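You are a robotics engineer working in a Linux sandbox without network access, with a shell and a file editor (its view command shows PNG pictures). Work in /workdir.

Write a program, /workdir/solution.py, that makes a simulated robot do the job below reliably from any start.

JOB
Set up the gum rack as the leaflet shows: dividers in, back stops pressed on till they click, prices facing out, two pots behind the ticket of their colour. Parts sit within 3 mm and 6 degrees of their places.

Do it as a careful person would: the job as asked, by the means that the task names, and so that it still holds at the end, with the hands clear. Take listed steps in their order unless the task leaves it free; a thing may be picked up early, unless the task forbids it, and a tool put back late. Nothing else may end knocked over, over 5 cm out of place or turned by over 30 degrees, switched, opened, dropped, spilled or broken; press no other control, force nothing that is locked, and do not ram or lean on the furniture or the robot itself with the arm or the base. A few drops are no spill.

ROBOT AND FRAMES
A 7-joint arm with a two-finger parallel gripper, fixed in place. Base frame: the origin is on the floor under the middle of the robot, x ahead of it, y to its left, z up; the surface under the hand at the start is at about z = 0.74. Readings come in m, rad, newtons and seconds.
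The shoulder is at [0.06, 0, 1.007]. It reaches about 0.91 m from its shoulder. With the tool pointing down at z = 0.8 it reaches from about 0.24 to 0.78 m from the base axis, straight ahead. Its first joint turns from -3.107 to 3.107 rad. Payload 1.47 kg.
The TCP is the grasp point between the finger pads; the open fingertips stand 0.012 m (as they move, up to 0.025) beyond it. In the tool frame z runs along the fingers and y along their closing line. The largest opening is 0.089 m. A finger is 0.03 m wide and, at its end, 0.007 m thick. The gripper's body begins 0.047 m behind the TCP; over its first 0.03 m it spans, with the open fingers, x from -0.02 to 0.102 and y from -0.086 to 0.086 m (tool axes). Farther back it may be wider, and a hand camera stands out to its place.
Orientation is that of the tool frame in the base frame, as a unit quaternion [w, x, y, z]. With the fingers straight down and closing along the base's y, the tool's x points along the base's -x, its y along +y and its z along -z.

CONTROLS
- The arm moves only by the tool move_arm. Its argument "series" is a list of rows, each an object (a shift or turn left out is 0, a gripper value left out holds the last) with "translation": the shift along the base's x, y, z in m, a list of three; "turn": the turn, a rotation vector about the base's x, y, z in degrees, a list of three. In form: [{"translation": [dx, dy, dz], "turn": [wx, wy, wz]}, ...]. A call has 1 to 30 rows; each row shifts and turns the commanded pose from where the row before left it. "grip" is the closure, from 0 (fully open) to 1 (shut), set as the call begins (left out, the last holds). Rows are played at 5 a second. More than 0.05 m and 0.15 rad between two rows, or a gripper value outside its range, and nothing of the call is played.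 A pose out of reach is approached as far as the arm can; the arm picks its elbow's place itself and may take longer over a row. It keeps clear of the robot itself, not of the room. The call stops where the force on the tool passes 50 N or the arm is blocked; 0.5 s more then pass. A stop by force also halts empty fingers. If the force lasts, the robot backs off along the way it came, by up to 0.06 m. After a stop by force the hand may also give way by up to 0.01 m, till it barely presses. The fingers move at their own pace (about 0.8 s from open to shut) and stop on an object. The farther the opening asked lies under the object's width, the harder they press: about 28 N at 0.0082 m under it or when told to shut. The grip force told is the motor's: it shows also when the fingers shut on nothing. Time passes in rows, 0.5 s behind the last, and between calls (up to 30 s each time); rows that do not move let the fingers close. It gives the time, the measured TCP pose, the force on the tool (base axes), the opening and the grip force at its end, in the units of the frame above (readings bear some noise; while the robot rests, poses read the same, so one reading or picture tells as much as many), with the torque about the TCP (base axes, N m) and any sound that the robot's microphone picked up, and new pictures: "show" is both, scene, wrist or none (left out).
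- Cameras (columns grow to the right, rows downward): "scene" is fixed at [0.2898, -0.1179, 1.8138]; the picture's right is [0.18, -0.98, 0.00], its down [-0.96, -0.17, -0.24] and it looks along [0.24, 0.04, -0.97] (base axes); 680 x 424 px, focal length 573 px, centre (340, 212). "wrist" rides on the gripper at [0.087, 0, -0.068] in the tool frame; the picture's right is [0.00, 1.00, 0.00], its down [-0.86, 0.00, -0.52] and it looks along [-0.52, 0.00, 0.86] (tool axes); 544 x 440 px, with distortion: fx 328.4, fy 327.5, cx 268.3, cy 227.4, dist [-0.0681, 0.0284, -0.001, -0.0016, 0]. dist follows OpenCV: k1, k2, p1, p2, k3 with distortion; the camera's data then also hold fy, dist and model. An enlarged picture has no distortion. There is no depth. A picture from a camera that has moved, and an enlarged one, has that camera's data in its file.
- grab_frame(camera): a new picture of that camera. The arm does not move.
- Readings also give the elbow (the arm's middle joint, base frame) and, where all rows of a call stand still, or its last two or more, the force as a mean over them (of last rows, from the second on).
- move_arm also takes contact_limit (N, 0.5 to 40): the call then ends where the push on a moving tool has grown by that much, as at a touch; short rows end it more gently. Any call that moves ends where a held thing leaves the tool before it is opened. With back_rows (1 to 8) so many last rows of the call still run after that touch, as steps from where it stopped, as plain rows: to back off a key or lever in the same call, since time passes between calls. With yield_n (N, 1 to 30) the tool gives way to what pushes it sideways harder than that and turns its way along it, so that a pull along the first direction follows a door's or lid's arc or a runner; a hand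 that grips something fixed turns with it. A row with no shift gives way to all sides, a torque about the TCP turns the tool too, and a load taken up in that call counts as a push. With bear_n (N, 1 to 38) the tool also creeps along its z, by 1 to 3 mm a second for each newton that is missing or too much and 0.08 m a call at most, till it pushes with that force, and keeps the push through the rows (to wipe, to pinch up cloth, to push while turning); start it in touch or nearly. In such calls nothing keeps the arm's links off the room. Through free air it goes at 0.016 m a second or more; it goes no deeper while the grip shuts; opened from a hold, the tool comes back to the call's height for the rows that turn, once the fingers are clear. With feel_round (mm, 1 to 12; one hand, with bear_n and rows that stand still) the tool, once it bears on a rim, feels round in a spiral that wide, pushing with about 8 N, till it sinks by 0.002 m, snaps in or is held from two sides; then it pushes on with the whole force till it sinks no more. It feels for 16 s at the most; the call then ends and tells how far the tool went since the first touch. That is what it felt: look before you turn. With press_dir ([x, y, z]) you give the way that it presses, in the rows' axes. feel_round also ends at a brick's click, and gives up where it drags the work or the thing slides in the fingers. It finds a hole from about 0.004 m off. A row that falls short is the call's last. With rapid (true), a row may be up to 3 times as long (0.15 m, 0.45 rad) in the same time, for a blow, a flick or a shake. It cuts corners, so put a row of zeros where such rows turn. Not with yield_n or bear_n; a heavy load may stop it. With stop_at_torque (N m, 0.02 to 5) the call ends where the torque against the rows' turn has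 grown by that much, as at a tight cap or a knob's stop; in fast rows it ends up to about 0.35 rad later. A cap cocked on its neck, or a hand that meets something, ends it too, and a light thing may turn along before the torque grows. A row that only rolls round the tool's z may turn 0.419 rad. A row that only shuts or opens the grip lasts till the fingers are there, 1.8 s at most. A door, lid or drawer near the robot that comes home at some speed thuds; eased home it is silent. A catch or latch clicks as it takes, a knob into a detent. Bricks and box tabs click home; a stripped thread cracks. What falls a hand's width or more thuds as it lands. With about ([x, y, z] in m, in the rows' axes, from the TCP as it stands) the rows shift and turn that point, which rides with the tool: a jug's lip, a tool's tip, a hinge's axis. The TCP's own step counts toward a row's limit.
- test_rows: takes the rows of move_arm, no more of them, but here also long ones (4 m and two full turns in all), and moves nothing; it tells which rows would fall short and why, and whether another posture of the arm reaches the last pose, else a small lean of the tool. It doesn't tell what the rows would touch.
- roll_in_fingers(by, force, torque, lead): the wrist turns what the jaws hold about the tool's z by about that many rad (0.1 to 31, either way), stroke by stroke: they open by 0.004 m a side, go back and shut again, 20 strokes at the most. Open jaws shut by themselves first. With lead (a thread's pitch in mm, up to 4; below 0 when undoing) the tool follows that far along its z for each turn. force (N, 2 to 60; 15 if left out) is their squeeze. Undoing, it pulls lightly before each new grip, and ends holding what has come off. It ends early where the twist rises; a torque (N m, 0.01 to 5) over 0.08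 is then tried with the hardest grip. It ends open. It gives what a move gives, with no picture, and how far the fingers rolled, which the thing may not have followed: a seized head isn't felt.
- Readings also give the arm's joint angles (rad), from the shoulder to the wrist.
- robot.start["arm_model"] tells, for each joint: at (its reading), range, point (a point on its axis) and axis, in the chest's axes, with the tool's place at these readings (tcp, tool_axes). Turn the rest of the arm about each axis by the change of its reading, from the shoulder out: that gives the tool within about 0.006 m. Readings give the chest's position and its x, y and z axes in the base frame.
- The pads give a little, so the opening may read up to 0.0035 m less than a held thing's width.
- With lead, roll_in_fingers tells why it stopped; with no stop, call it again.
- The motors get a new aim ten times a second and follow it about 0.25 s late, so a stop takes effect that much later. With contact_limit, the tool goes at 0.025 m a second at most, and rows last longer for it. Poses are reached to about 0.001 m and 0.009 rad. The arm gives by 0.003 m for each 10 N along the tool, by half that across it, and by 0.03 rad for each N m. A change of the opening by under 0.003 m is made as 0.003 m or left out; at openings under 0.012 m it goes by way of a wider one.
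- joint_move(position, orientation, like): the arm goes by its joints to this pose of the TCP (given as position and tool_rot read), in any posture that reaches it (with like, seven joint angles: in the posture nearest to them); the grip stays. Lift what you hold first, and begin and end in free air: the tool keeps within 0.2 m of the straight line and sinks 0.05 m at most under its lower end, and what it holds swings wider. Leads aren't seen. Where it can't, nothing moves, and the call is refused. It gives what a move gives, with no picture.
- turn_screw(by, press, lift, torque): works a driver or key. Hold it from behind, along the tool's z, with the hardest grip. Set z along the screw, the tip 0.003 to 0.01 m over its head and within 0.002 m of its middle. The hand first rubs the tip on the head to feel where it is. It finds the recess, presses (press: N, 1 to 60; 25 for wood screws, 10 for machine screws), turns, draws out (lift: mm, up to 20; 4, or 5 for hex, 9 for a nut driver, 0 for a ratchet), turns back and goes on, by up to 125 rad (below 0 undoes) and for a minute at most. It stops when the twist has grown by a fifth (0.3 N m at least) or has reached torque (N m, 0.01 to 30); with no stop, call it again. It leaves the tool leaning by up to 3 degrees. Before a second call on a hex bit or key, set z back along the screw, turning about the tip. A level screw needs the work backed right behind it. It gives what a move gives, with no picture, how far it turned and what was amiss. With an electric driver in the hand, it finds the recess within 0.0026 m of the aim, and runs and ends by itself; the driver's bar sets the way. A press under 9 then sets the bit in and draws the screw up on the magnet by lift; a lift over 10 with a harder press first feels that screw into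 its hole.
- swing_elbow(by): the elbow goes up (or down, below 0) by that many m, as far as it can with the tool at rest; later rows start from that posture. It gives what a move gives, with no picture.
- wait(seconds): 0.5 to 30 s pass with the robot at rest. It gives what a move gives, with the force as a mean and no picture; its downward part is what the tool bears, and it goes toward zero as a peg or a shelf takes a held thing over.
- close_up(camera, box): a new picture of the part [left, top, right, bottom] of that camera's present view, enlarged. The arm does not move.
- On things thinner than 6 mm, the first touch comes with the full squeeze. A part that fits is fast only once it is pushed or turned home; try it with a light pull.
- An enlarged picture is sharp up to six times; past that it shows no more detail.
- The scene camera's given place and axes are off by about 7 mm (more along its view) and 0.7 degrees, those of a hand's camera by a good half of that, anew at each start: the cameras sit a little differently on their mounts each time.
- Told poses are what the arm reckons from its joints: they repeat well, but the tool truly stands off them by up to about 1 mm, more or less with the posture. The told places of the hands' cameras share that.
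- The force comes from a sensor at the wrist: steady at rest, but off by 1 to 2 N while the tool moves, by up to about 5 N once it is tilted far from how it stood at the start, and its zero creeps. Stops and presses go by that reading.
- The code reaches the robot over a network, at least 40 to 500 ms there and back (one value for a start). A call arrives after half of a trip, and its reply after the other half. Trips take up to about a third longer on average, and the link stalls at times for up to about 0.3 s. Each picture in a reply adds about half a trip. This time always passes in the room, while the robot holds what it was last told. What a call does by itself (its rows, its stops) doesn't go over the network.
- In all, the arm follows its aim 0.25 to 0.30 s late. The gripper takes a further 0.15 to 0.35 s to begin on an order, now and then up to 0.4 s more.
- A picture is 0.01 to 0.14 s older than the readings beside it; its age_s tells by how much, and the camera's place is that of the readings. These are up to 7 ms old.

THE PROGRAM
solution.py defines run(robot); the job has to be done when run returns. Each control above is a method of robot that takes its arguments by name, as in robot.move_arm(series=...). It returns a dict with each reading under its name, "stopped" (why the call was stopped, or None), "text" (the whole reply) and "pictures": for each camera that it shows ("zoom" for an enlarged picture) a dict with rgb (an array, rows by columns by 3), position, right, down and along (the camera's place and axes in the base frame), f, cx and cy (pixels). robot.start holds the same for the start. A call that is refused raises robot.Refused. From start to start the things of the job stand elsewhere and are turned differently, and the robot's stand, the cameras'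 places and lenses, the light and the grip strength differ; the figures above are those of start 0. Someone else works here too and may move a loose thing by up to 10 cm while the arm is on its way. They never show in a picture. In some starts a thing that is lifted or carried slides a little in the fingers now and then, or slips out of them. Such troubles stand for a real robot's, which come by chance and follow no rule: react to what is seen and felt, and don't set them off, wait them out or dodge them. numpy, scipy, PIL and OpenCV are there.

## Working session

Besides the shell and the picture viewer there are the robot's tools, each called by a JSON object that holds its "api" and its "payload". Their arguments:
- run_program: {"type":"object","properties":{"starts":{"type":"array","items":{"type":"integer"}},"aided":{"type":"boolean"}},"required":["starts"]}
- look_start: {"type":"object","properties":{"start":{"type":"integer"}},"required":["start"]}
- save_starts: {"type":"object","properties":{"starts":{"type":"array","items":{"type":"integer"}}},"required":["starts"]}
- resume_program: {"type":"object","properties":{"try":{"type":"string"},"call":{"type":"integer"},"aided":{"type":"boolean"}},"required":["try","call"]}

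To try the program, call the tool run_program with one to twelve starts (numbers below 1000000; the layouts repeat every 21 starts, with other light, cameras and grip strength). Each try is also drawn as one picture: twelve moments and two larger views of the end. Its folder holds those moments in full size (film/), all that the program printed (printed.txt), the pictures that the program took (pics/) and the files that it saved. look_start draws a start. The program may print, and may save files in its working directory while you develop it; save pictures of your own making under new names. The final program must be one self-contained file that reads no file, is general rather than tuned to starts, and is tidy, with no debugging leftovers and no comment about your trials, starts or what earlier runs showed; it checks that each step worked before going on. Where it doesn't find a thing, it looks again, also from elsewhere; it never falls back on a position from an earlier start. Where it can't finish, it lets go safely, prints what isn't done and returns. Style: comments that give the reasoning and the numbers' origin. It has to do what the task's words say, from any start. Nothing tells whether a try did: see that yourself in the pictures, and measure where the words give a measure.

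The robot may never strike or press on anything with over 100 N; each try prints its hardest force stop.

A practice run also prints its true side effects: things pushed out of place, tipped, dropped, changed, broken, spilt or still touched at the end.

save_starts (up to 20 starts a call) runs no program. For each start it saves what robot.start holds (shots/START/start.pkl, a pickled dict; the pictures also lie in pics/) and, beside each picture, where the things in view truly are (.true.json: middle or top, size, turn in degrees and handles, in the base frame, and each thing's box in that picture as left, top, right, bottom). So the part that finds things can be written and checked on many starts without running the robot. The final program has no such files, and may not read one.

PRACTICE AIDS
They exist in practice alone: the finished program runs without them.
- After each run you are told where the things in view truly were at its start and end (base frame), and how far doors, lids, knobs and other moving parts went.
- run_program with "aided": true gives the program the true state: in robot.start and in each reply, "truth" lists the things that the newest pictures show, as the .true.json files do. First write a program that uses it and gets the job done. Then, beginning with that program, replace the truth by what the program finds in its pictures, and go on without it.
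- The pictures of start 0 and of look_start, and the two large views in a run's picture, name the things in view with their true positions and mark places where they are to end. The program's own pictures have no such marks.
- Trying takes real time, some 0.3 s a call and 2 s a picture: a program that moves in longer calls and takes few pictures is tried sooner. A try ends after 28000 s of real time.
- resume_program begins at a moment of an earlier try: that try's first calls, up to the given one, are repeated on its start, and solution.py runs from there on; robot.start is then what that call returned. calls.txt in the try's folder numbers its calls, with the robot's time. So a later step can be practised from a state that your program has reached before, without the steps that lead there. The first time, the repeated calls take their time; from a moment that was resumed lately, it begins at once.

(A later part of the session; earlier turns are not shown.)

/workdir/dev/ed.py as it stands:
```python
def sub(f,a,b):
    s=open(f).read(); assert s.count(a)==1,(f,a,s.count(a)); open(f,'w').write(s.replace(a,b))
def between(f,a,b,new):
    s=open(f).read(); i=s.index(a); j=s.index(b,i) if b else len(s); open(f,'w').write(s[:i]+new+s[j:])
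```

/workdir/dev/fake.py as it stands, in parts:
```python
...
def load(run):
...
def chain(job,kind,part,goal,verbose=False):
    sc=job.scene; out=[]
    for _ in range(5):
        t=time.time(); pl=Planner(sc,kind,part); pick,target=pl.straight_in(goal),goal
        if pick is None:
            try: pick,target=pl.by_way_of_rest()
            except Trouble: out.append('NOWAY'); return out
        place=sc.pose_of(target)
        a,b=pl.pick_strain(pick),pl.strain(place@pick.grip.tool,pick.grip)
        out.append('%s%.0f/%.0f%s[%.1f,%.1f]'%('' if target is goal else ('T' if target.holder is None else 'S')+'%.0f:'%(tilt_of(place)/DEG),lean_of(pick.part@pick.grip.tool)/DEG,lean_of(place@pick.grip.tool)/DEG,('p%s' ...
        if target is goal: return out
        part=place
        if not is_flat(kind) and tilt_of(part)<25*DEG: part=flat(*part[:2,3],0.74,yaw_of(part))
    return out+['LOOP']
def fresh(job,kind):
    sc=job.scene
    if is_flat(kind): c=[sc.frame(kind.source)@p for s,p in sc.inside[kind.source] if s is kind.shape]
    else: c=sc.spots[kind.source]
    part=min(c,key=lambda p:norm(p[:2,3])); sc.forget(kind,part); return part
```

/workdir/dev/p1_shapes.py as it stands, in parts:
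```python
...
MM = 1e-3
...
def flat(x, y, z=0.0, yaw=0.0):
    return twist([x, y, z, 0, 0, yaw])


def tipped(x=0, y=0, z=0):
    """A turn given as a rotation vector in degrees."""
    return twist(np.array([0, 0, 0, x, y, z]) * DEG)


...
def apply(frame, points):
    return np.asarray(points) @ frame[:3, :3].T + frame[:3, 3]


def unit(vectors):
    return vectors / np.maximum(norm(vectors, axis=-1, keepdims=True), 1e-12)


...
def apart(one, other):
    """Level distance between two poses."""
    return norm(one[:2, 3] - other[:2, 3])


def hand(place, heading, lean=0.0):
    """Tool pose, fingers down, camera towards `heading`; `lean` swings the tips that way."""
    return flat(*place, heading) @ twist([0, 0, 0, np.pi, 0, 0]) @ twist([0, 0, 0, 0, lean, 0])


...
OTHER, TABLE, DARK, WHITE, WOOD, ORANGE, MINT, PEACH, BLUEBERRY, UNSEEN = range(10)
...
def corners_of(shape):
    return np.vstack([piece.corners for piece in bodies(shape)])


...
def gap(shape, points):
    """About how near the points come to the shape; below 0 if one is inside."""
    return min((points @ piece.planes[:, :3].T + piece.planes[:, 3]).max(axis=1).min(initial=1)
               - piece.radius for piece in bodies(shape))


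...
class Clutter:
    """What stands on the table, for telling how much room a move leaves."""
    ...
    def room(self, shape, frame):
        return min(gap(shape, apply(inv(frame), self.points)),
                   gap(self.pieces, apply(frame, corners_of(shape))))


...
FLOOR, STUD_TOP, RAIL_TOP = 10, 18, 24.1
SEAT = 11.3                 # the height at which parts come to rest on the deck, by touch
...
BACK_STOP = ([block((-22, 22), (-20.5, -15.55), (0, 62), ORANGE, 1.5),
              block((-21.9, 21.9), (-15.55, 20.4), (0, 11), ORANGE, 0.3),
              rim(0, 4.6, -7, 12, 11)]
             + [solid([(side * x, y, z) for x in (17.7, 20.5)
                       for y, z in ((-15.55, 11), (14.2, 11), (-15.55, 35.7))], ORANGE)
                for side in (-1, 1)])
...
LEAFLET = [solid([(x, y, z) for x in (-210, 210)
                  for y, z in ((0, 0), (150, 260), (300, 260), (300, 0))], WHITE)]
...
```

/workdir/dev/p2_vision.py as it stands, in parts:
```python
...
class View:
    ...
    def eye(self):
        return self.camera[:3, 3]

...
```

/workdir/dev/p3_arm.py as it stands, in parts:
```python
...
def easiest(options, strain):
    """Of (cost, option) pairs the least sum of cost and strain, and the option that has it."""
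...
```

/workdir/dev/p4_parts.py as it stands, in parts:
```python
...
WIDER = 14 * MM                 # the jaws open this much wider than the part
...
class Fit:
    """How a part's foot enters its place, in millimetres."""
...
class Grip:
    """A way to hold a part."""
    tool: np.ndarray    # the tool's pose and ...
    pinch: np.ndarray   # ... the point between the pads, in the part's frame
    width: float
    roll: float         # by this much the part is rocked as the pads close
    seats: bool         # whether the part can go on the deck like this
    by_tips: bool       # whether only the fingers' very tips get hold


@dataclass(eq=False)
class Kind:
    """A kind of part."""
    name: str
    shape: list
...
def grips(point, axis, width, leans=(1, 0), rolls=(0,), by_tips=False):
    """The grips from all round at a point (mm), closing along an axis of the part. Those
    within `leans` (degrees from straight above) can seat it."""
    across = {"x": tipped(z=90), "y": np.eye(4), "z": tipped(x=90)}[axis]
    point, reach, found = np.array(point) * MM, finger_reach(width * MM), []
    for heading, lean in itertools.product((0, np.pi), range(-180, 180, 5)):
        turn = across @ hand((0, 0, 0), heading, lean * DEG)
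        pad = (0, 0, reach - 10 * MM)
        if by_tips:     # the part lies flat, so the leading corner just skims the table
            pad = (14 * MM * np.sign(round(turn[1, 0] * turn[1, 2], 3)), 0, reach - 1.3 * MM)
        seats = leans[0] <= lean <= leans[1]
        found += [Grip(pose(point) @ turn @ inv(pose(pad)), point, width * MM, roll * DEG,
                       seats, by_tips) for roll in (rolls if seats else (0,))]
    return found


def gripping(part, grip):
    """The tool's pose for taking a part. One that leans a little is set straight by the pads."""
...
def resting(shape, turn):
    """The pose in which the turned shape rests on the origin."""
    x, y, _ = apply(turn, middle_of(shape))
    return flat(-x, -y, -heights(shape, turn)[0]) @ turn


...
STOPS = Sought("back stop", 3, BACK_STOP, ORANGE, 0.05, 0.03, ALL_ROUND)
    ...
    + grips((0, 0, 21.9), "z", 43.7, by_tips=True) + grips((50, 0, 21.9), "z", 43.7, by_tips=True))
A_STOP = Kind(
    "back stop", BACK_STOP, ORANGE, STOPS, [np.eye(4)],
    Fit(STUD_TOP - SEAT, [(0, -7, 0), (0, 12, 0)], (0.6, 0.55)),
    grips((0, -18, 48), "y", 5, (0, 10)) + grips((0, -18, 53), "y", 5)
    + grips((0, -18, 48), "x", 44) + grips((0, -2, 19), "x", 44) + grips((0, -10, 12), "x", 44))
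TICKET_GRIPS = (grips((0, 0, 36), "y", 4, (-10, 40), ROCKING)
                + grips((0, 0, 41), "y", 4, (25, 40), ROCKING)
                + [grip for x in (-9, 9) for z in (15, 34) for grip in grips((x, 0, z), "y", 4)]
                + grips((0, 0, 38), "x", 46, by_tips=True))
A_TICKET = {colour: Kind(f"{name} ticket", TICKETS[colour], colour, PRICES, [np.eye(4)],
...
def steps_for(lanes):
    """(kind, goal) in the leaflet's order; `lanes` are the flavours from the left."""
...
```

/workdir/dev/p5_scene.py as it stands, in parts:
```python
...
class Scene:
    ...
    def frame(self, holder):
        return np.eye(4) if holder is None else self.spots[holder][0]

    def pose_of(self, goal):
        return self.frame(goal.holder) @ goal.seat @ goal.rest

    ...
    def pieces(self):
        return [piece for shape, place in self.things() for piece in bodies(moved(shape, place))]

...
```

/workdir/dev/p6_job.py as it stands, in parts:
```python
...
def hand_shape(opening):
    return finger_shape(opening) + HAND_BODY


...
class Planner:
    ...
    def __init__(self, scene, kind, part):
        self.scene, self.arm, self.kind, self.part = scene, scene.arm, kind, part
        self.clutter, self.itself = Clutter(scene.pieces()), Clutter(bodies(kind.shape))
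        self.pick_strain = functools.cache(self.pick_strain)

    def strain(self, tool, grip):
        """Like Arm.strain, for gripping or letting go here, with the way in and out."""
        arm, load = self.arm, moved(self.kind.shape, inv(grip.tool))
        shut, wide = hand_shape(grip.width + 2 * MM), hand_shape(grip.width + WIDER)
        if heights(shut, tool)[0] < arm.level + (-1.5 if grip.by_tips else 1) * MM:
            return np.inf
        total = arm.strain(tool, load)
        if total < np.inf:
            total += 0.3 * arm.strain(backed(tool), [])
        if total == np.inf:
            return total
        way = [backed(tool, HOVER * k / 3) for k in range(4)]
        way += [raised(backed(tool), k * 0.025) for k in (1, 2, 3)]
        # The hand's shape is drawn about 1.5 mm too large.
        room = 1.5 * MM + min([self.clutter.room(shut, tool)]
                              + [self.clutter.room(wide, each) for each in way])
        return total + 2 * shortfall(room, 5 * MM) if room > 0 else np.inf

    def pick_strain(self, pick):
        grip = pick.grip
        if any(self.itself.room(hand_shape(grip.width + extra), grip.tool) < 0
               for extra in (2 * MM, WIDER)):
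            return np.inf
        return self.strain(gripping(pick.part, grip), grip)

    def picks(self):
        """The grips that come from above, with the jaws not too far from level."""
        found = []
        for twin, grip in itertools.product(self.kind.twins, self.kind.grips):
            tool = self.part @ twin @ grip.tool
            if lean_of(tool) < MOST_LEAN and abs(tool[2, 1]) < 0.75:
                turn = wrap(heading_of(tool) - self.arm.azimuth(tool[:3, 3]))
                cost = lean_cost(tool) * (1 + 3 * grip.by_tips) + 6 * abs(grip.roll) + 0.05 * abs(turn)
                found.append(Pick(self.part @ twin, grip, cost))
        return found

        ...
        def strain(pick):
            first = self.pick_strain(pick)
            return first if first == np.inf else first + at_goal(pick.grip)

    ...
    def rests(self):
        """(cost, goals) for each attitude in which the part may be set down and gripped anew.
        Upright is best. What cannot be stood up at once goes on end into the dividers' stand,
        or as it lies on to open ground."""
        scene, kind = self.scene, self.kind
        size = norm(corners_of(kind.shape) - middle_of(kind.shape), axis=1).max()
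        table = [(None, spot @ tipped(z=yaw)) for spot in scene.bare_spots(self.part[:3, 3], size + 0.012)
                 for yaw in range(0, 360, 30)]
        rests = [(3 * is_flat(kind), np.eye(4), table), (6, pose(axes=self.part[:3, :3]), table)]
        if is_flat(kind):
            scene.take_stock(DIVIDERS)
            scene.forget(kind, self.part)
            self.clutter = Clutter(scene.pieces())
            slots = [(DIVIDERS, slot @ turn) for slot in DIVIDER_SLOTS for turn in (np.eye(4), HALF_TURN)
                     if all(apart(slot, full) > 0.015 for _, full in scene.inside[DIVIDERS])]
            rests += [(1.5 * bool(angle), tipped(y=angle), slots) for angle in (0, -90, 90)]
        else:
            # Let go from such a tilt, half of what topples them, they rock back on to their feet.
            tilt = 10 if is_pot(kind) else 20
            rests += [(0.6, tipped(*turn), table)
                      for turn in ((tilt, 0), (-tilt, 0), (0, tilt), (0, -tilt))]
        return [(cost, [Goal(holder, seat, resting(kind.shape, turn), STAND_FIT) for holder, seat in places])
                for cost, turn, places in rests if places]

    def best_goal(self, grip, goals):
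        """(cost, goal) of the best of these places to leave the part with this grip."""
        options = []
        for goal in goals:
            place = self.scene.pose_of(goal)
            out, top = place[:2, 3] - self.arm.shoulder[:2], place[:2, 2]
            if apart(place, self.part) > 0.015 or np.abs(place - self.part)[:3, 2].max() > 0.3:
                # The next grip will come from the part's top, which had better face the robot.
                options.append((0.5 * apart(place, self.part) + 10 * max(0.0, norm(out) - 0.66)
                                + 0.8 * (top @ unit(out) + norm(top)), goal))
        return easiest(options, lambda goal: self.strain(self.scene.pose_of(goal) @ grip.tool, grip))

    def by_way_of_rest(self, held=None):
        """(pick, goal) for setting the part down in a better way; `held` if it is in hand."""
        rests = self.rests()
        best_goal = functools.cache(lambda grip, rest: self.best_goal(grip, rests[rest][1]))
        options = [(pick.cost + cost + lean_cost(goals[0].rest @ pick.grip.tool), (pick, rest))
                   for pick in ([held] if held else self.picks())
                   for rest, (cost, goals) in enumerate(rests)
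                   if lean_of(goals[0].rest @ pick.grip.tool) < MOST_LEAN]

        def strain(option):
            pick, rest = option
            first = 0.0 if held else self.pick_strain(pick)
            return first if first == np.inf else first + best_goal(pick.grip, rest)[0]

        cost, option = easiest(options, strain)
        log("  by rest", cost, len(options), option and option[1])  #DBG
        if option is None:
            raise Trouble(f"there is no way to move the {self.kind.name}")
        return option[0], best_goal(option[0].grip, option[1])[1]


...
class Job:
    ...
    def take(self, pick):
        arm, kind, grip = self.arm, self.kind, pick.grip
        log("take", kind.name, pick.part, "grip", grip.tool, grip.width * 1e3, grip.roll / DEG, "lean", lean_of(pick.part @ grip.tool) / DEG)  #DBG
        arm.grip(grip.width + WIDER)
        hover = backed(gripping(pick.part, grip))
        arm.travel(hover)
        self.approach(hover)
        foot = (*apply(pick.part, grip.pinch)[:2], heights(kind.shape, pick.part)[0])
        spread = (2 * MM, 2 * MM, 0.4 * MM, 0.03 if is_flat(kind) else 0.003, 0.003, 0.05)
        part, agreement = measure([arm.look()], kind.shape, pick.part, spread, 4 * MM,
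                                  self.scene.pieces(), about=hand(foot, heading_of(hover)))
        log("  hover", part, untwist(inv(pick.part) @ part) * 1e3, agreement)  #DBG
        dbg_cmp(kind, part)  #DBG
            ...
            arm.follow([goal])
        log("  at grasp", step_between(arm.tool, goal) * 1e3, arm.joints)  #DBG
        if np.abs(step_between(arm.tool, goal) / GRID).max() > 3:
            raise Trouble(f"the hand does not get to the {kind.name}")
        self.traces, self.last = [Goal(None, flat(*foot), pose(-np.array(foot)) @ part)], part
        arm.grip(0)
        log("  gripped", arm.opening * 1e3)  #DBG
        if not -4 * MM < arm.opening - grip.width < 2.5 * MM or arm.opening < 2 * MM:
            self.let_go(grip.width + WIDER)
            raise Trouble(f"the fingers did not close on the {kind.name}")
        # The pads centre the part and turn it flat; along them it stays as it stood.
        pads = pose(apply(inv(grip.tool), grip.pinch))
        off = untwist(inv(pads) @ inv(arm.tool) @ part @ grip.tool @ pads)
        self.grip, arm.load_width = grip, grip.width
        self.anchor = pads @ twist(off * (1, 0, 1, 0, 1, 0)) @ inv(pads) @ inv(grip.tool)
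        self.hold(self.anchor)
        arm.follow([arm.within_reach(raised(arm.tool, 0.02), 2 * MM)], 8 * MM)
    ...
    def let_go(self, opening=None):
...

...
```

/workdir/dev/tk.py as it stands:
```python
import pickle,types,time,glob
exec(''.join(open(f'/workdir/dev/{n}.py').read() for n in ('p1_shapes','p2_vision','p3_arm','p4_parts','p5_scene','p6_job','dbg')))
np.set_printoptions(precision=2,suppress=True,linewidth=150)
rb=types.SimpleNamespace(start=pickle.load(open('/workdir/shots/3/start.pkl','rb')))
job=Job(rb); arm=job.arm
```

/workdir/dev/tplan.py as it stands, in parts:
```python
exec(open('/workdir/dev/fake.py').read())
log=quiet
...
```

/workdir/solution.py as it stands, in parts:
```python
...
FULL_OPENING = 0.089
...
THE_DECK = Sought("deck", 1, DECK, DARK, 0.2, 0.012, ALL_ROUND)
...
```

```bash
cd /workdir/dev && cat > tplan2.py <<'EOF'
exec(open('/workdir/dev/fake.py').read())
log=quiet
run=sys.argv[1]; which=sys.argv[2]; n=int(sys.argv[3])
rng=np.random.default_rng(int(re.sub(r'\D','',run[-2:])))
LY={'s':(5,[tipped(y=90),tipped(y=-90),tipped(x=90),tipped(x=-54.8)]),'d':(1,[tipped(x=90),tipped(x=-90)]),'t':(8,[tipped(x=90),tipped(x=-90)]),'p':(12,[tipped(x=90)])}
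for w in which:
    k,turns=LY[w]
    for i in range(n):
        job=load(run); steps=steps_for([MINT,PEACH,BLUEBERRY])
        for kind,goal in steps[:k]:
            fresh(job,kind); job.scene.inside[THE_DECK].append((kind.shape,goal.seat))
        kind,goal=steps[k]; src=fresh(job,kind); dst=job.scene.pose_of(goal)
        cl=Clutter(job.scene.pieces()); turn=turns[i%len(turns)]
        for _ in range(3000):
            t=rng.uniform(0,1); xy=src[:2,3]*(1-t)+dst[:2,3]*t+rng.normal(0,0.05,2)
            part=flat(*xy,0.74,rng.uniform(0,7))@resting(kind.shape,turn)
            if cl.room(kind.shape,part)>2*MM and gap(LEAFLET,apply(inv(job.arm.leaflet)@part,corners_of(kind.shape)))>0: break
        print(run[-2:],w,i%len(turns),'out%.2f room%.0f'%(norm(xy-(0.06,0)),cl.room(kind.shape,part)*1e3),' > '.join(chain(job,kind,part,goal,True)),flush=True)
EOF
export OMP_NUM_THREADS=1 OPENBLAS_NUM_THREADS=1; time (for r in 21 22 23 24 25 26 27 28; do echo ../runs/011_start$r s 4; done | xargs -P2 -L1 python3 tplan2.py 2>&1 | cut -c1-260)
```

```text
22 s 0 out0.40 room9 T20:30/40p[,,0,-18,,48]w5[0.0,0.0] > 0/0p[,,0,-18,,48]w5[0.0,0.9]
22 s 1 out0.42 room35 T20:30/40p[,,0,-18,,48]w5[0.0,0.0] 3s > 0/0p[,,0,-18,,48]w5[0.0,0.0]
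22 s 2 out0.55 room51 T20:35/35p[,0,-2,19]w44[0.0,0.0] > 0/0p[,,0,-18,,48]w5[0.0,0.0]
21 s 0 out0.48 room23 T20:30/40p[,,0,-18,,48]w5[0.0,0.0] 7s > 0/0p[,,0,-18,,48]w5[0.0,0.7]
22 s 3 out0.37 room51 T0:30/25p[,,0,-18,,48]w44[0.0,0.0] 6s > 0/0p[,,0,-18,,48]w5[0.0,0.0]
21 s 1 out0.41 room14 T20:25/45p[,,0,-18,,48]w5[0.1,0.0] 5s > 0/0p[,,0,-18,,48]w5[0.0,0.0]
21 s 2 out0.52 room61 T20:20/50p[,0,-2,19]w44[0.6,0.1] 4s > 0/0p[,,0,-18,,48]w5[0.0,0.0]
21 s 3 out0.48 room42 T0:30/25p[,,0,-18,,48]w44[0.0,0.0] 5s > 0/0p[,,0,-18,,48]w5[0.0,0.0]
24 s 0 out0.75 room86 NOWAY
23 s 0 out0.47 room9 T20:25/45p[,,0,-18,,48]w5[0.4,0.0] 15s > 0/0p[,,0,-18,,48]w5[0.0,0.0]
24 s 1 out0.67 room4 T20:5/65p[,,0,-18,,48]w5[0.9,0.0] > 0/0p[,,0,-18,,48]w5[0.0,0.0]
24 s 2 out0.66 room6 NOWAY
23 s 1 out0.36 room10 NOWAY
23 s 2 out0.74 room17 NOWAY
24 s 3 out0.52 room60 T0:30/25p[,,0,-18,,48]w44[0.0,0.0] 5s > 0/0p[,,0,-18,,48]w5[0.0,0.0]
25 s 0 out0.77 room12 NOWAY
23 s 3 out0.48 room17 T0:30/25p[,,0,-18,,48]w44[0.0,0.0] 5s > 0/0p[,,0,-18,,48]w5[0.0,0.0]
25 s 1 out0.75 room41 T20:25/45p[,,0,-18,,53]w5[0.1,0.0] 7s > 0/0p[,,0,-18,,48]w5[0.0,0.0]
25 s 2 out0.68 room21 T20:35/35p[,0,-2,19]w44[0.0,0.0] 3s > 0/0p[,,0,-18,,48]w5[0.0,0.0]
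25 s 3 out0.64 room3 T20:15/20p[,,0,-18,,48]w44[0.0,0.0] 5s > 0/0p[,,0,-18,,48]w5[0.0,0.0]
27 s 0 out0.62 room51 T20:15/55p[,,0,-18,,48]w5[0.1,0.0] > 0/0p[,,0,-18,,48]w5[0.0,0.0]
26 s 0 out0.43 room24 T20:25/45p[,,0,-18,,53]w5[0.0,0.2] 18s > 0/0p[,,0,-18,,48]w5[0.0,0.0]
27 s 1 out0.61 room46 T20:15/55p[,,0,-18,,53]w5[0.0,0.0] 4s > 0/0p[,,0,-18,,48]w5[0.0,0.0]
27 s 2 out0.65 room78 T20:35/35p[,0,-2,19]w44[0.0,0.0] > 0/0p[,,0,-18,,48]w5[0.0,0.0]
26 s 1 out0.60 room25 T20:15/55p[,,0,-18,,48]w5[0.1,0.0] 6s > 0/0p[,,0,-18,,48]w5[0.0,0.0]
26 s 2 out0.62 room6 NOWAY
27 s 3 out0.62 room5 T20:35/0p[,,0,-18,,48]w44[0.0,0.0] 5s > 0/0p[,,0,-18,,48]w5[0.0,0.0]
28 s 0 out0.65 room5 T20:5/65p[,,0,-18,,48]w5[0.0,0.0] > 0/0p[,,0,-18,,48]w5[0.0,0.0]
26 s 3 out0.53 room10 T0:25/30p[,,0,-18,,48]w44[0.0,0.0] 6s > 0/0p[,,0,-18,,48]w5[0.0,0.0]
28 s 1 out0.42 room4 NOWAY
28 s 2 out0.65 room70 T20:35/35p[,0,-2,19]w44[0.0,0.0] > 0/0p[,,0,-18,,48]w5[0.0,0.0]
28 s 3 out0.51 room43 T0:25/30p[,,0,-18,,48]w44[0.0,0.0] 6s > 0/0p[,,0,-18,,48]w5[0.0,0.0]
real	1m14.747s
user	2m18.417s
sys	0m1.974s
```

```bash
cd /workdir/dev && python3 - <<'EOF'
from ed import *
sub('p4_parts.py','''    + grips((0, -18, 48), "x", 44) + grips((0, -2, 19), "x", 44) + grips((0, -10, 12), "x", 44))''',
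'''    + grips((0, -18, 48), "x", 44) + grips((0, -2, 19), "x", 44) + grips((0, -10, 12), "x", 44)
    + grips((0, 10, 5.5), "z", 11)
    + [grip for x in (-11, 11) for grip in grips((x, -18, 50), "y", 5) + grips((x, -18, 31), "z", 62)])''')
sub('tplan2.py','''kind,goal=steps[k]; src=fresh(job,kind);''','''kind,goal=steps[k]
        if w=='s' and i>=4:
            job=load(run)
            for kd,goal2 in steps[:6]:
                fresh(job,kd); job.scene.inside[THE_DECK].append((kd.shape,goal2.seat))
            kind,goal=steps[6]
        src=fresh(job,kind);''')
sub('tplan2.py','t=rng.uniform(0,1); xy=src[:2,3]*(1-t)+dst[:2,3]*t+rng.normal(0,0.05,2)','t=rng.uniform(0,1)**3; xy=src[:2,3]*(1-t)+dst[:2,3]*t+rng.normal(0,0.03+_*1e-4,2)')
sub('fake.py',""".replace(' ',',') if""",""".replace('[ ','[').replace('  ',' ').replace('  ',' ').replace(' ',',') if""")
EOF
export OMP_NUM_THREADS=1 OPENBLAS_NUM_THREADS=1; time (for r in 21 22 23 24 25 26 27 28 29 30 31; do echo ../runs/011_start$r s 8; done | xargs -P2 -L1 python3 tplan2.py > o.txt 2>&1); wc -l o.txt; grep "NOWAY\|LOOP\|Err" o.txt | cut -c1-200; echo; grep -o "p\[[^]]*\]w[0-9]*" o.txt | sed 's/,,*/,/g;s/\[,/[/' | sort | uniq -c
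```

```text
88 o.txt
22 s 1 out0.76 room52 NOWAY
23 s 1 out0.80 room65 NOWAY
25 s 2 out0.76 room44 NOWAY
24 s 2 out0.82 room26 NOWAY
27 s 0 out0.73 room39 NOWAY
29 s 1 out0.74 room9 NOWAY
30 s 2 out0.83 room98 NOWAY

      4 p[-11,-18,31]w62
     17 p[-11,-18,50]w5
      5 p[0,-10,12]w44
     17 p[0,-18,48]w44
     89 p[0,-18,48]w5
     12 p[0,-18,53]w5
     19 p[0,-2,19]w44
      2 p[0,10,6]w11
      3 p[11,-18,31]w62
      9 p[11,-18,50]w5
real	3m23.774s
user	6m1.457s
sys	0m8.814s
```

```bash
cd /workdir/dev && python3 - <<'EOF'
from ed import *
sub('p4_parts.py','''    by_tips: bool       # whether only the fingers' very tips get hold
''','''    by_tips: bool       # whether only the fingers' very tips get hold

    @property
    def opening(self):
        """On the way in; the slant takes up room along some 50 mm of the fingers."""
        return min(self.width + WIDER + 0.05 * abs(self.roll), FULL_OPENING)
''')
sub('p4_parts.py',"seats, by_tips) for roll in (rolls if seats else (0,))]","seats, by_tips) for roll in rolls]")
between('p4_parts.py','A_STOP = Kind(','TICKET_GRIPS','''A_STOP = Kind(
    "back stop", BACK_STOP, ORANGE, STOPS, [np.eye(4)],
    Fit(STUD_TOP - SEAT, [(0, -7, 0), (0, 12, 0)], (0.6, 0.55)),
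    grips((0, -18, 48), "y", 5, (0, 10)) + grips((0, -18, 48), "x", 44)
    + [grip for pinch in (((0, -18, 53), "y", 5), ((-11, -18, 50), "y", 5), ((11, -18, 50), "y", 5),
                          ((0, -2, 19), "x", 44), ((0, -10, 12), "x", 44), ((0, 10, 5.5), "z", 11),
                          ((-11, -18, 31), "z", 62), ((11, -18, 31), "z", 62))
       for grip in grips(*pinch, rolls=range(-20, 21, 10))])
''')
sub('p6_job.py',"hand_shape(grip.width + 2 * MM), hand_shape(grip.width + WIDER)","hand_shape(grip.width + 2 * MM), hand_shape(grip.opening)")
between('p6_job.py','    def pick_strain','    def picks','''    def pick_strain(self, pick):
        grip, tool = pick.grip, gripping(pick.part, pick.grip)
        if (self.itself.room(hand_shape(grip.width + 2 * MM), grip.tool) < 0
                or self.itself.room(hand_shape(grip.opening), inv(pick.part) @ tool) < 0):
            return np.inf
        return self.strain(tool, grip)

''')
sub('p6_job.py',"        arm.grip(grip.width + WIDER)\n        hover","        arm.grip(grip.opening)\n        hover")
sub('p6_job.py',"self.let_go(grip.width + WIDER)","self.let_go(grip.opening)")
EOF
export OMP_NUM_THREADS=1 OPENBLAS_NUM_THREADS=1; time (for r in 22 23 24 25 27 29 30; do echo ../runs/011_start$r s 8; done | xargs -P2 -L1 python3 tplan2.py > o.txt 2>&1); wc -l o.txt; grep "out0.[78]\|NOWAY\|LOOP\|Err" o.txt | cut -c1-200
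```

```text
56 o.txt
22 s 0 out0.71 room28 T20:5/75p[,0,-18,53]w5[0.3,0.1] > 0/0p[,0,-18,48]w5[0.0,0.0]
23 s 0 out0.74 room24 T20:25/45p[,0,-18,53]w5[0.1,0.0] 16s > 0/0p[,0,-18,48]w5[0.0,0.0]
23 s 3 out0.74 room88 T20:5/40p[,0,-10,12]w44[0.0,0.0] > 0/0p[,0,-18,48]w5[0.0,0.0]
22 s 1 out0.76 room52 T90:5/5p[11,-18,31]w62[0.7,0.0] 4s > T20:15/55p[11,-18,50]w5[0.0,0.0] 12s > 0/0p[,0,-18,48]w5[0.0,0.0]
23 s 1 out0.80 room65 NOWAY
23 s 2 out0.72 room60 T20:35/35p[0,-2,19]w44[0.0,0.1] > 0/0p[,0,-18,48]w5[0.0,0.0]
23 s 3 out0.72 room49 T20:35/0p[,0,-18,48]w44[0.0,0.0] > 0/0p[,0,-18,48]w5[0.0,0.0]
22 s 3 out0.81 room101 T20:20/55p[,0,-10,12]w44[0.2,0.0] > T0:0/0p[-11,-18,50]w5[0.0,0.0] > T0:0/0p[-11,-18,50]w5[0.0,0.0] > 0/0p[,0,-18,48]w5[0.0,0.0]
25 s 0 out0.70 room28 T20:35/35p[-11,-18,50]w5[0.0,0.0] 5s > 0/0p[,0,-18,48]w5[0.0,0.0]
24 s 0 out0.70 room20 T20:50/20p[,0,-18,53]w5[0.2,0.0] 16s > 0/0p[,0,-18,48]w5[0.0,0.0]
25 s 1 out0.75 room17 T20:35/35p[11,-18,50]w5[0.1,0.0] 8s > 0/0p[,0,-18,48]w5[0.0,0.0]
25 s 2 out0.76 room44 T20:10/60p[0,-2,19]w44[0.2,0.0] > 0/0p[,0,-18,48]w5[0.0,0.0]
24 s 1 out0.75 room72 T20:40/30p[,0,-18,53]w5[0.1,0.0] 9s > 0/0p[,0,-18,48]w5[0.7,0.0]
24 s 2 out0.70 room24 T20:35/35p[0,-2,19]w44[0.0,0.0] > 0/0p[,0,-18,48]w5[0.0,0.0]
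25 s 2 out0.70 room32 T20:30/40p[0,-2,19]w44[0.5,0.0] > 0/0p[,0,-18,48]w5[0.0,0.0]
25 s 3 out0.72 room67 T20:5/40p[,0,-10,12]w44[0.2,0.0] > 0/0p[,0,-18,48]w5[0.0,0.0]
24 s 0 out0.79 room30 T90:25/25p[-11,-18,31]w62[0.2,0.0] > T20:15/55p[-11,-18,50]w5[0.0,0.0] 10s > 0/0p[,0,-18,48]w5[0.0,0.0]
24 s 1 out0.81 room61 T20:45/25p[11,-18,50]w5[0.0,0.0] 3s > T0:0/0p[11,-18,50]w5[0.0,0.0] > 0/0p[,0,-18,48]w5[0.8,0.0]
24 s 2 out0.82 room26 NOWAY
24 s 3 out0.81 room58 T0:30/25p[,0,-18,48]w44[0.0,0.0] > 0/0p[,0,-18,48]w5[0.9,0.0]
27 s 0 out0.73 room39 T90:0/0p[-11,-18,31]w62[0.0,0.0] 4s > T20:15/55p[,0,-18,48]w5[0.1,0.0] 8s > 0/0p[,0,-18,48]w5[0.0,0.0]
27 s 1 out0.73 room43 T20:5/75p[,0,-18,53]w5[0.7,0.1] 4s > 0/0p[,0,-18,48]w5[0.0,0.0]
27 s 2 out0.76 room58 T20:30/40p[0,-2,19]w44[0.2,0.0] > 0/0p[,0,-18,48]w5[0.0,0.0]
27 s 3 out0.76 room43 T20:10/45p[,0,-10,12]w44[0.0,0.0] > 0/0p[,0,-18,48]w5[0.0,0.0]
29 s 0 out0.75 room28 T20:0/70p[,0,-18,53]w5[0.0,0.1] 9s > 0/0p[,0,-18,48]w5[0.0,0.0]
30 s 0 out0.71 room13 T20:25/45p[-11,-18,50]w5[0.1,0.0] 6s > 0/0p[,0,-18,48]w5[0.5,0.0]
30 s 1 out0.73 room27 T20:5/75p[,0,-18,53]w5[0.6,0.0] 5s > 0/0p[,0,-18,48]w5[0.0,0.0]
29 s 1 out0.74 room9 T90:0/0p[11,-18,31]w62[0.1,0.0] 4s > T20:15/55p[,0,-18,48]w5[0.1,0.0] 15s > 0/0p[,0,-18,48]w5[0.0,0.0]
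29 s 2 out0.73 room27 T20:0/70p[0,-2,19]w44[0.0,0.1] 3s > 0/0p[,0,-18,48]w5[0.0,0.3]
30 s 0 out0.73 room17 T90:10/10p[-11,-18,31]w62[0.6,0.0] 5s > T20:15/55p[-11,-18,50]w5[0.1,0.0] > 0/0p[,0,-18,48]w5[0.0,0.0]
30 s 1 out0.75 room25 T20:0/70p[11,-18,50]w5[0.5,0.0] 3s > 0/0p[,0,-18,48]w5[0.0,0.0]
30 s 2 out0.83 room98 NOWAY
30 s 3 out0.79 room57 T0:30/25p[,0,-18,48]w44[0.0,0.0] > 0/0p[,0,-18,48]w5[0.0,0.0]
real	2m35.174s
user	4m41.:00s
sys	0m13.468s
```

```bash
cd /workdir/dev && python3 - <<'EOF'
from ed import *
between('p6_job.py','    def best_goal','    def by_way_of_rest','''    def best_goal(self, grip, goals):
        """(cost, place) of the best of these places to leave the part with this grip."""
        options = []
        for goal in goals:
            place = self.scene.pose_of(goal)
            out, top = place[:2, 3] - self.arm.shoulder[:2], place[:2, 2]
            if apart(place, self.part) > 0.015 or np.abs(place - self.part)[:3, 2].max() > 0.3:
                # The next grip will come from the part's top, which had better face the robot.
                options.append((0.5 * apart(place, self.part) + 0.8 * (top @ unit(out) + norm(top)),
                                goal))
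        return easiest(options, lambda goal: self.onward_strain(goal)
                       + self.strain(self.scene.pose_of(goal) @ grip.tool, grip))

    def onward_strain(self, goal):
        """The strain of gripping the part there again from above, either way round."""
        seat = self.scene.frame(goal.holder) @ goal.seat
        return min(2.0, max(self.arm.strain(seat @ hand((0, 0, 0.05), heading), [])
                            for heading in (0, np.pi)))

''')
sub('p6_job.py',"        self.pick_strain = functools.cache(self.pick_strain)\n","        self.pick_strain = functools.cache(self.pick_strain)\n        self.onward_strain = functools.cache(self.onward_strain)\n")
EOF
export OMP_NUM_THREADS=1 OPENBLAS_NUM_THREADS=1; time (for r in 21 22 23 24 25 27 29 30; do echo ../runs/011_start$r dtp 3; done | xargs -P2 -L1 python3 tplan2.py > o.txt 2>&1); sort -k2,2 o.txt | sed 's/\[0.0,0.0\]//g;s/p\[,/p[/g' | cut -c1-170
```

```text
21 d 0 out0.49 room3 NOWAY
21 d 0 out0.52 room6 NOWAY
21 d 1 out0.53 room4 NOWAY
22 d 0 out0.53 room11 T90:5/5p[0,0,22]w44[1.5,0.0] 11s > T90:0/0p[0,0,22]w44 > T90:0/0p[0,0,22]w44 > T90:0/0p[0,0,22]w44 4s > T90:0/0p[0,0,22]w44 > LOOP
22 d 0 out0.53 room4 T90:0/0p[50,0,22]w44 > T90:0/0p[0,0,22]w44 > T90:0/0p[0,0,22]w44 > T90:0/0p[0,0,22]w44 4s > T90:0/0p[0,0,22]w44 3s > LOOP
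22 d 1 out0.63 room2 T90:0/0p[0,0,22]w44[0.2,0.0] > T90:0/0p[50,0,22]w44 > T90:0/0p[50,0,22]w44 > T90:0/0p[50,0,22]w44 4s > T90:0/0p[50,0,22]w44 3s > LOOP
23 d 0 out0.50 room13 T90:0/0p[50,0,22]w44 > T90:0/0p[0,0,22]w44 > T90:0/0p[50,0,22]w44 4s > T90:0/0p[50,0,22]w44 > T90:0/0p[0,0,22]w44 5s > LOOP
23 d 0 out0.54 room4 T90:0/0p[0,0,22]w44 > T90:0/0p[0,0,22]w44 > T90:0/0p[0,0,22]w44 > T90:0/0p[50,0,22]w44 4s > T90:0/0p[50,0,22]w44 3s > LOOP
23 d 1 out0.52 room15 T90:0/0p[0,0,22]w44 > T90:0/0p[50,0,22]w44 > T90:0/0p[50,0,22]w44 > T90:0/0p[0,0,22]w44 > T90:0/0p[0,0,22]w44 5s > LOOP
24 d 0 out0.64 room10 NOWAY
24 d 0 out0.77 room11 S90:30/60p[50,0,22]w44[0.3,0.2] > 55/35p[0,0,38]w4[0.1,0.0]
24 d 1 out0.68 room27 S90:30/60p[50,0,22]w44[0.8,0.2] > 55/35p[0,0,38]w4[0.1,0.0]
25 d 0 out0.60 room4 T90:0/0p[50,0,22]w44[1.3,0.0] 20s > T90:0/0p[0,0,22]w44 > T90:0/0p[50,0,22]w44 > T90:0/0p[50,0,22]w44 > T90:0/0p[0,0,22]w44 > LOOP
25 d 0 out0.61 room23 T90:0/0p[0,0,22]w44 6s > T90:0/0p[0,0,22]w44 > T90:0/0p[50,0,22]w44 > T90:0/0p[50,0,22]w44 > T90:0/0p[50,0,22]w44 > LOOP
25 d 1 out0.61 room16 T90:0/0p[0,0,22]w44 6s > T90:0/0p[0,0,22]w44 5s > T90:0/0p[0,0,22]w44 4s > T90:0/0p[0,0,22]w44 5s > T90:0/0p[0,0,22]w44 4s > LOOP
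27 d 0 out0.36 room18 T90:0/0p[0,0,22]w44 > T90:0/0p[50,0,22]w44 > T90:0/0p[50,0,22]w44 > T90:0/0p[50,0,22]w44 > T90:0/0p[50,0,22]w44 > LOOP
27 d 0 out0.40 room10 T90:0/0p[50,0,22]w44 > T90:0/0p[50,0,22]w44 > T90:0/0p[50,0,22]w44 > T90:0/0p[50,0,22]w44 > T90:0/0p[50,0,22]w44 > LOOP
27 d 1 out0.70 room8 T90:0/0p[0,0,22]w44[1.0,0.0] 4s > T90:0/0p[0,0,22]w44 > T90:0/0p[50,0,22]w44 > T90:0/0p[0,0,22]w44 3s > T90:0/0p[0,0,22]w44 > LOOP
29 d 0 out0.55 room7 T90:0/0p[0,0,22]w44[0.1,0.0] > T90:0/0p[50,0,22]w44 > T90:0/0p[0,0,22]w44 > T90:0/0p[50,0,22]w44 > T90:0/0p[0,0,22]w44 > LOOP
29 d 0 out0.61 room13 T90:0/0p[50,0,22]w44[0.7,0.0] 5s > T90:0/0p[50,0,22]w44 > T90:0/0p[50,0,22]w44 > T90:0/0p[50,0,22]w44 > T90:0/0p[50,0,22]w44 > LOOP
29 d 1 out0.59 room25 S90:15/75p[50,0,22]w44[0.2,0.0] 7s > 55/35p[0,0,38]w4
30 d 0 out0.42 room9 T90:0/0p[0,0,22]w44 > T90:0/0p[50,0,22]w44 4s > T90:0/0p[50,0,22]w44 3s > T90:0/0p[50,0,22]w44 4s > T90:0/0p[50,0,22]w44 > LOOP
30 d 0 out0.46 room4 T90:0/0p[0,0,22]w44[0.8,0.0] > T90:0/0p[0,0,22]w44 > T90:0/0p[0,0,22]w44 5s > T90:0/0p[0,0,22]w44 > T90:0/0p[50,0,22]w44 > LOOP
30 d 1 out0.40 room15 T90:0/0p[0,0,22]w44 > T90:0/0p[0,0,22]w44 > T90:0/0p[0,0,22]w44 > T90:0/0p[0,0,22]w44 > T90:0/0p[0,0,22]w44 > LOOP
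21 p 0 out0.54 room47 T0:50/40p[0,0,32]w50[0.2,0.0] 12s > 0/0p[0,0,76]w35
21 p 0 out0.55 room31 T0:40/50p[0,0,32]w50 8s > 0/0p[0,0,76]w35
21 p 0 out0.58 room16 T0:35/55p[0,0,32]w50[0.0,0.1] 32s > 0/0p[0,0,76]w35
22 p 0 out0.46 room114 T0:40/50p[0,0,32]w50 9s > 0/0p[0,0,76]w35
22 p 0 out0.48 room44 T0:40/50p[0,0,32]w50 9s > 0/0p[0,0,76]w35
22 p 0 out0.50 room120 T0:40/50p[0,0,32]w50[0.0,0.1] 13s > 0/0p[0,0,76]w35
23 p 0 out0.47 room5 T0:35/55p[0,0,32]w50[0.0,0.1] 9s > 0/0p[0,0,76]w35
23 p 0 out0.48 room22 T0:35/55p[0,0,32]w50 8s > 0/0p[0,0,76]w35
23 p 0 out0.50 room62 T0:33/60p[0,0,32]w50[0.3,0.0] 9s > 0/0p[0,0,76]w35
24 p 0 out0.53 room72 T0:25/70p[0,0,32]w50[0.0,0.1] 19s > 0/0p[0,0,76]w35
24 p 0 out0.55 room44 T0:25/65p[0,0,32]w50[0.0,0.1] 14s > 0/0p[0,0,76]w35
24 p 0 out0.56 room24 T10:18/70p[0,0,32]w50[0.0,0.1] 13s > 0/0p[0,0,76]w35
25 p 0 out0.58 room33 T0:33/60p[0,0,32]w50[0.0,0.1] 12s > 0/0p[0,0,76]w35
25 p 0 out0.58 room51 T10:40/40p[0,0,32]w50 5s > 0/0p[0,0,76]w35
25 p 0 out0.59 room30 T0:33/60p[0,0,32]w50 9s > 0/0p[0,0,76]w35
27 p 0 out0.49 room14 T0:65/25p[0,0,76]w35[0.3,0.0] 28s > 0/0p[0,0,76]w35
27 p 0 out0.51 room5 NOWAY
27 p 0 out0.54 room56 T0:40/50p[0,0,32]w50 3s > 0/0p[0,0,76]w35
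29 p 0 out0.39 room29 T10:35/45p[0,0,32]w50 6s > 0/0p[0,0,76]w35
29 p 0 out0.44 room14 T10:35/45p[0,0,32]w50 6s > 0/0p[0,0,76]w35
29 p 0 out0.60 room34 T10:10/70p[0,0,32]w50[0.1,0.1] 10s > 0/0p[0,0,76]w35
30 p 0 out0.48 room78 T0:40/50p[0,0,32]w50 10s > 0/0p[0,0,76]w35
30 p 0 out0.57 room35 T10:35/45p[0,0,32]w50[0.5,0.0] 6s > 0/0p[0,0,76]w35
30 p 0 out0.59 room37 T0:25/70p[0,0,32]w50[0.1,0.2] 22s > 0/0p[0,0,76]w35
21 t 0 out0.66 room21 T90:0/0p[0,0,38]w46[0.1,0.0] > T90:0/0p[0,0,38]w46 > T90:0/0p[0,0,38]w46 > T90:0/0p[0,0,38]w46 > T90:0/0p[0,0,38]w46 > LOOP
21 t 0 out0.66 room5 NOWAY
21 t 1 out0.73 room16 NOWAY
22 t 0 out0.65 room8 T90:5/5p[0,0,38]w46[0.6,0.0] > T90:0/0p[0,0,38]w46 > T90:0/0p[0,0,38]w46 > T90:0/0p[0,0,38]w46 > T90:0/0p[0,0,38]w46 > LOOP
22 t 0 out0.70 room22 T90:0/0p[0,0,38]w46[0.4,0.0] > T90:0/0p[0,0,38]w46 > T90:0/0p[0,0,38]w46 > T90:0/0p[0,0,38]w46 > T90:0/0p[0,0,38]w46 > LOOP
22 t 1 out0.60 room8 T90:0/0p[0,0,38]w46 > T90:0/0p[0,0,38]w46 3s > T90:0/0p[0,0,38]w46 3s > T90:0/0p[0,0,38]w46 3s > T90:0/0p[0,0,38]w46 3s > LOOP
23 t 0 out0.43 room45 T90:0/0p[0,0,38]w46 > T90:0/0p[0,0,38]w46 > T90:0/0p[0,0,38]w46 > T90:0/0p[0,0,38]w46 > T90:0/0p[0,0,38]w46 > LOOP
23 t 0 out0.46 room25 T90:0/0p[0,0,38]w46 > T90:0/0p[0,0,38]w46 > T90:0/0p[0,0,38]w46 > T90:0/0p[0,0,38]w46 > T90:0/0p[0,0,38]w46 > LOOP
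23 t 1 out0.46 room44 T90:0/0p[0,0,38]w46[0.0,0.1] > T90:0/0p[0,0,38]w46 > T90:0/0p[0,0,38]w46 > T90:0/0p[0,0,38]w46 > T90:0/0p[0,0,38]w46 > LOOP
24 t 0 out0.69 room8 NOWAY
24 t 0 out0.73 room12 NOWAY
24 t 1 out0.60 room2 T90:0/0p[0,0,38]w46 > T90:0/0p[0,0,38]w46 > T90:0/0p[0,0,38]w46 > T90:0/0p[0,0,38]w46 > T90:0/0p[0,0,38]w46 > LOOP
25 t 0 out0.57 room8 T90:0/0p[0,0,38]w46 > T90:0/0p[0,0,38]w46 3s > T90:0/0p[0,0,38]w46 > T90:0/0p[0,0,38]w46 > T90:0/0p[0,0,38]w46 > LOOP
25 t 0 out0.62 room19 T90:0/0p[0,0,38]w46 > T90:0/0p[0,0,38]w46[0.0,0.1] > T90:0/0p[0,0,38]w46[0.1,0.0] 3s > T90:0/0p[0,0,38]w46 > T90:0/0p[0,0,38]w46 > LOOP
25 t 1 out0.59 room11 NOWAY
27 t 0 out0.67 room3 T90:15/15p[0,0,38]w46[1.7,0.1] 8s > T90:0/0p[0,0,38]w46 > T90:0/0p[0,0,38]w46 > T90:0/0p[0,0,38]w46 > T90:0/0p[0,0,38]w46 > LOOP
27 t 0 out0.71 room2 T90:5/5p[0,0,38]w46[0.4,0.1] > T90:0/0p[0,0,38]w46 4s > T90:0/0p[0,0,38]w46 > T90:0/0p[0,0,38]w46 > T90:0/0p[0,0,38]w46 > LOOP
27 t 1 out0.65 room4 T90:0/0p[0,0,38]w46 > T90:0/0p[0,0,38]w46 > T90:0/0p[0,0,38]w46 > T90:0/0p[0,0,38]w46 > T90:0/0p[0,0,38]w46 > LOOP
29 t 0 out0.32 room55 T90:0/0p[0,0,38]w46[0.1,0.0] > T90:0/0p[0,0,38]w46 > T90:0/0p[0,0,38]w46 > T90:0/0p[0,0,38]w46 > T90:0/0p[0,0,38]w46 > LOOP
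29 t 0 out0.64 room13 NOWAY
29 t 1 out0.36 room3 T90:5/5p[0,0,38]w46[0.7,0.0] 3s > T90:0/0p[0,0,38]w46 > T90:0/0p[0,0,38]w46 > T90:0/0p[0,0,38]w46 > T90:0/0p[0,0,38]w46 > LOOP
30 t 0 out0.57 room7 T90:0/0p[0,0,38]w46[0.4,0.0] 3s > T90:0/0p[0,0,38]w46 > T90:0/0p[0,0,38]w46 > T90:0/0p[0,0,38]w46 > T90:0/0p[0,0,38]w46 > LOOP
30 t 0 out0.62 room8 T90:5/5p[0,0,38]w46 > T90:0/0p[0,0,38]w46 > T90:0/0p[0,0,38]w46 > T90:0/0p[0,0,38]w46 > T90:0/0p[0,0,38]w46 > LOOP
30 t 1 out0.69 room20 T90:0/0p[0,0,38]w46 > T90:0/0p[0,0,38]w46 > T90:0/0p[0,0,38]w46 > T90:0/0p[0,0,38]w46 > T90:0/0p[0,0,38]w46 > LOOP
real	6m17.008s
user	11m23.917s
sys	0m17.196s
```

```bash
cd /workdir/dev && sed -i 's/(6, pose(axes=self.part\[:3, :3\]), table)/(20, pose(axes=self.part[:3, :3]), table)/' p6_job.py && export OMP_NUM_THREADS=1 OPENBLAS_NUM_THREADS=1; time (for r in 21 22 23 24 25 27 29 30; do echo ../runs/011_start$r dt 3; done | xargs -P2 -L1 python3 tplan2.py > o.txt 2>&1); sort -k2,2 o.txt | sed 's/\[0.0,0.0\]//g;s/p\[,/p[/g' | cut -c1-150
```

```text
21 d 0 out0.49 room3 NOWAY
21 d 0 out0.52 room6 NOWAY
21 d 1 out0.53 room4 NOWAY
22 d 0 out0.53 room11 S90:15/75p[50,0,22]w44[0.0,0.1] 10s > S90:0/0p[50,0,22]w44 3s > S90:0/0p[50,0,22]w44 3s > S90:0/0p[50,0,22]w44 3s > S90:0/0p[50,
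22 d 0 out0.53 room4 S90:15/75p[50,0,22]w44[0.0,0.1] 6s > S90:0/0p[50,0,22]w44 > S90:0/0p[50,0,22]w44 3s > S90:0/0p[50,0,22]w44 3s > S90:0/0p[50,0,22]
22 d 1 out0.63 room2 S90:15/75p[0,0,22]w44[0.2,0.1] 9s > S90:0/0p[50,0,22]w44 3s > S90:0/0p[50,0,22]w44 3s > S90:0/0p[50,0,22]w44 3s > S90:0/0p[50,0,2
23 d 0 out0.50 room13 S90:15/75p[50,0,22]w44 > S90:0/0p[50,0,22]w44 5s > S90:0/0p[50,0,22]w44 5s > S90:0/0p[50,0,22]w44 5s > S90:0/0p[50,0,22]w44 5s >
23 d 0 out0.54 room4 S90:15/75p[50,0,22]w44 > S90:0/0p[50,0,22]w44 6s > S90:0/0p[50,0,22]w44 6s > S90:0/0p[50,0,22]w44 6s > S90:0/0p[50,0,22]w44 5s > 
23 d 1 out0.52 room15 S90:15/75p[0,0,22]w44[0.0,0.2] 6s > S90:0/0p[50,0,22]w44 5s > S90:0/0p[50,0,22]w44 5s > S90:0/0p[50,0,22]w44 5s > S90:0/0p[50,0,
24 d 0 out0.64 room10 NOWAY
24 d 0 out0.77 room11 S90:30/60p[50,0,22]w44[0.3,0.2] > 55/35p[0,0,38]w4[0.1,0.0]
24 d 1 out0.68 room27 S90:30/60p[50,0,22]w44[0.8,0.2] > 55/35p[0,0,38]w4[0.1,0.0]
25 d 0 out0.60 room4 S90:20/70p[50,0,22]w44[1.2,0.0] 10s > 55/35p[0,0,38]w4[0.1,0.6] 4s
25 d 0 out0.61 room23 S90:15/75p[50,0,22]w44 7s > 55/35p[0,0,38]w4[0.1,0.6] 5s
25 d 1 out0.61 room16 S90:15/75p[50,0,22]w44 6s > 55/35p[0,0,38]w4[0.1,0.6] 5s
27 d 0 out0.36 room18 S90:15/75p[50,0,22]w44[0.0,0.1] > 55/35p[0,0,38]w4
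27 d 0 out0.40 room10 S90:15/75p[50,0,22]w44[0.3,0.0] 8s > 55/35p[0,0,38]w4
27 d 1 out0.70 room8 S90:20/70p[50,0,22]w44[0.2,0.0] 4s > 55/35p[0,0,38]w4
29 d 0 out0.55 room7 S90:15/75p[50,0,22]w44[0.7,0.0] 9s > 55/35p[0,0,38]w4
29 d 0 out0.61 room13 S90:15/75p[50,0,22]w44[0.7,0.1] > 55/35p[0,0,38]w4
29 d 1 out0.59 room25 S90:15/75p[50,0,22]w44[0.2,0.0] 4s > 55/35p[0,0,38]w4
30 d 0 out0.42 room9 S90:15/75p[50,0,22]w44[0.4,0.0] 5s > 55/35p[0,0,38]w4
30 d 0 out0.46 room4 S90:15/75p[0,0,22]w44[0.5,0.4] 3s > 55/35p[0,0,38]w4
30 d 1 out0.40 room15 S90:15/75p[50,0,22]w44[0.1,0.0] > 55/35p[0,0,38]w4
21 t 0 out0.66 room21 T90:0/0p[0,0,38]w46[0.1,0.0] > T0:20/70p[0,0,38]w46[1.3,0.3] > 0/0p[0,0,36]w4
21 t 0 out0.66 room5 NOWAY
21 t 1 out0.73 room16 NOWAY
22 t 0 out0.65 room8 T90:5/5p[0,0,38]w46[0.6,0.0] > T0:15/75p[0,0,38]w46[0.2,0.5] 9s > 0/0p[0,0,36]w4
22 t 0 out0.70 room22 T90:0/0p[0,0,38]w46[0.4,0.0] > S0:40/50p[0,0,38]w46[1.6,0.2] > 0/0p[0,0,36]w4[1.0,0.0] 3s
22 t 1 out0.60 room8 T0:15/75p[0,0,38]w46[0.0,0.5] 4s > 0/0p[0,0,36]w4[0.1,0.0]
23 t 0 out0.43 room45 S0:40/50p[0,0,38]w46[0.6,0.1] > 0/0p[0,0,36]w4
23 t 0 out0.46 room25 S0:40/50p[0,0,38]w46[0.1,0.1] > 0/0p[0,0,36]w4
23 t 1 out0.46 room44 S0:40/50p[0,0,38]w46[0.8,0.1] > 0/0p[0,0,36]w4
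24 t 0 out0.69 room8 NOWAY
24 t 0 out0.73 room12 NOWAY
24 t 1 out0.60 room2 S0:45/45p[0,0,38]w46 3s > 0/0p[0,0,36]w4
25 t 0 out0.57 room8 T0:15/75p[0,0,38]w46[0.0,0.5] 5s > 0/0p[0,0,36]w4
25 t 0 out0.62 room19 T90:0/0p[0,0,38]w46 > T90:0/0p[0,0,38]w46[0.0,0.1] > S0:35/55p[0,0,38]w46[0.0,0.8] 4s > 0/0p[0,0,36]w4
25 t 1 out0.59 room11 NOWAY
27 t 0 out0.67 room3 S0:50/40p[0,0,38]w46[2.4,0.0] 6s > 0/0p[0,0,36]w4
27 t 0 out0.71 room2 T90:5/5p[0,0,38]w46[0.4,0.1] > S0:35/55p[0,0,38]w46[0.0,0.8] 4s > 0/0p[0,0,36]w4
27 t 1 out0.65 room4 S0:45/45p[0,0,38]w46[0.0,0.6] 5s > 0/0p[0,0,36]w4[0.0,0.7]
29 t 0 out0.32 room55 S0:40/50p[0,0,38]w46[0.3,0.1] > 0/0p[0,0,36]w4[0.6,0.0]
29 t 0 out0.64 room13 NOWAY
29 t 1 out0.36 room3 T0:15/75p[0,0,38]w46[0.8,0.5] 4s > 0/0p[0,0,36]w4
30 t 0 out0.57 room7 T0:25/65p[0,0,38]w46[0.5,1.0] 6s > 0/0p[0,0,36]w4
30 t 0 out0.62 room8 T90:5/5p[0,0,38]w46 > T0:20/70p[0,0,38]w46[1.2,0.3] > 0/0p[0,0,36]w4
30 t 1 out0.69 room20 S0:30/60p[0,0,38]w46[0.5,1.8] 6s > 0/0p[0,0,36]w4[0.3,0.0]
real	3m1.686s
user	5m28.674s
sys	0m17.297s
```

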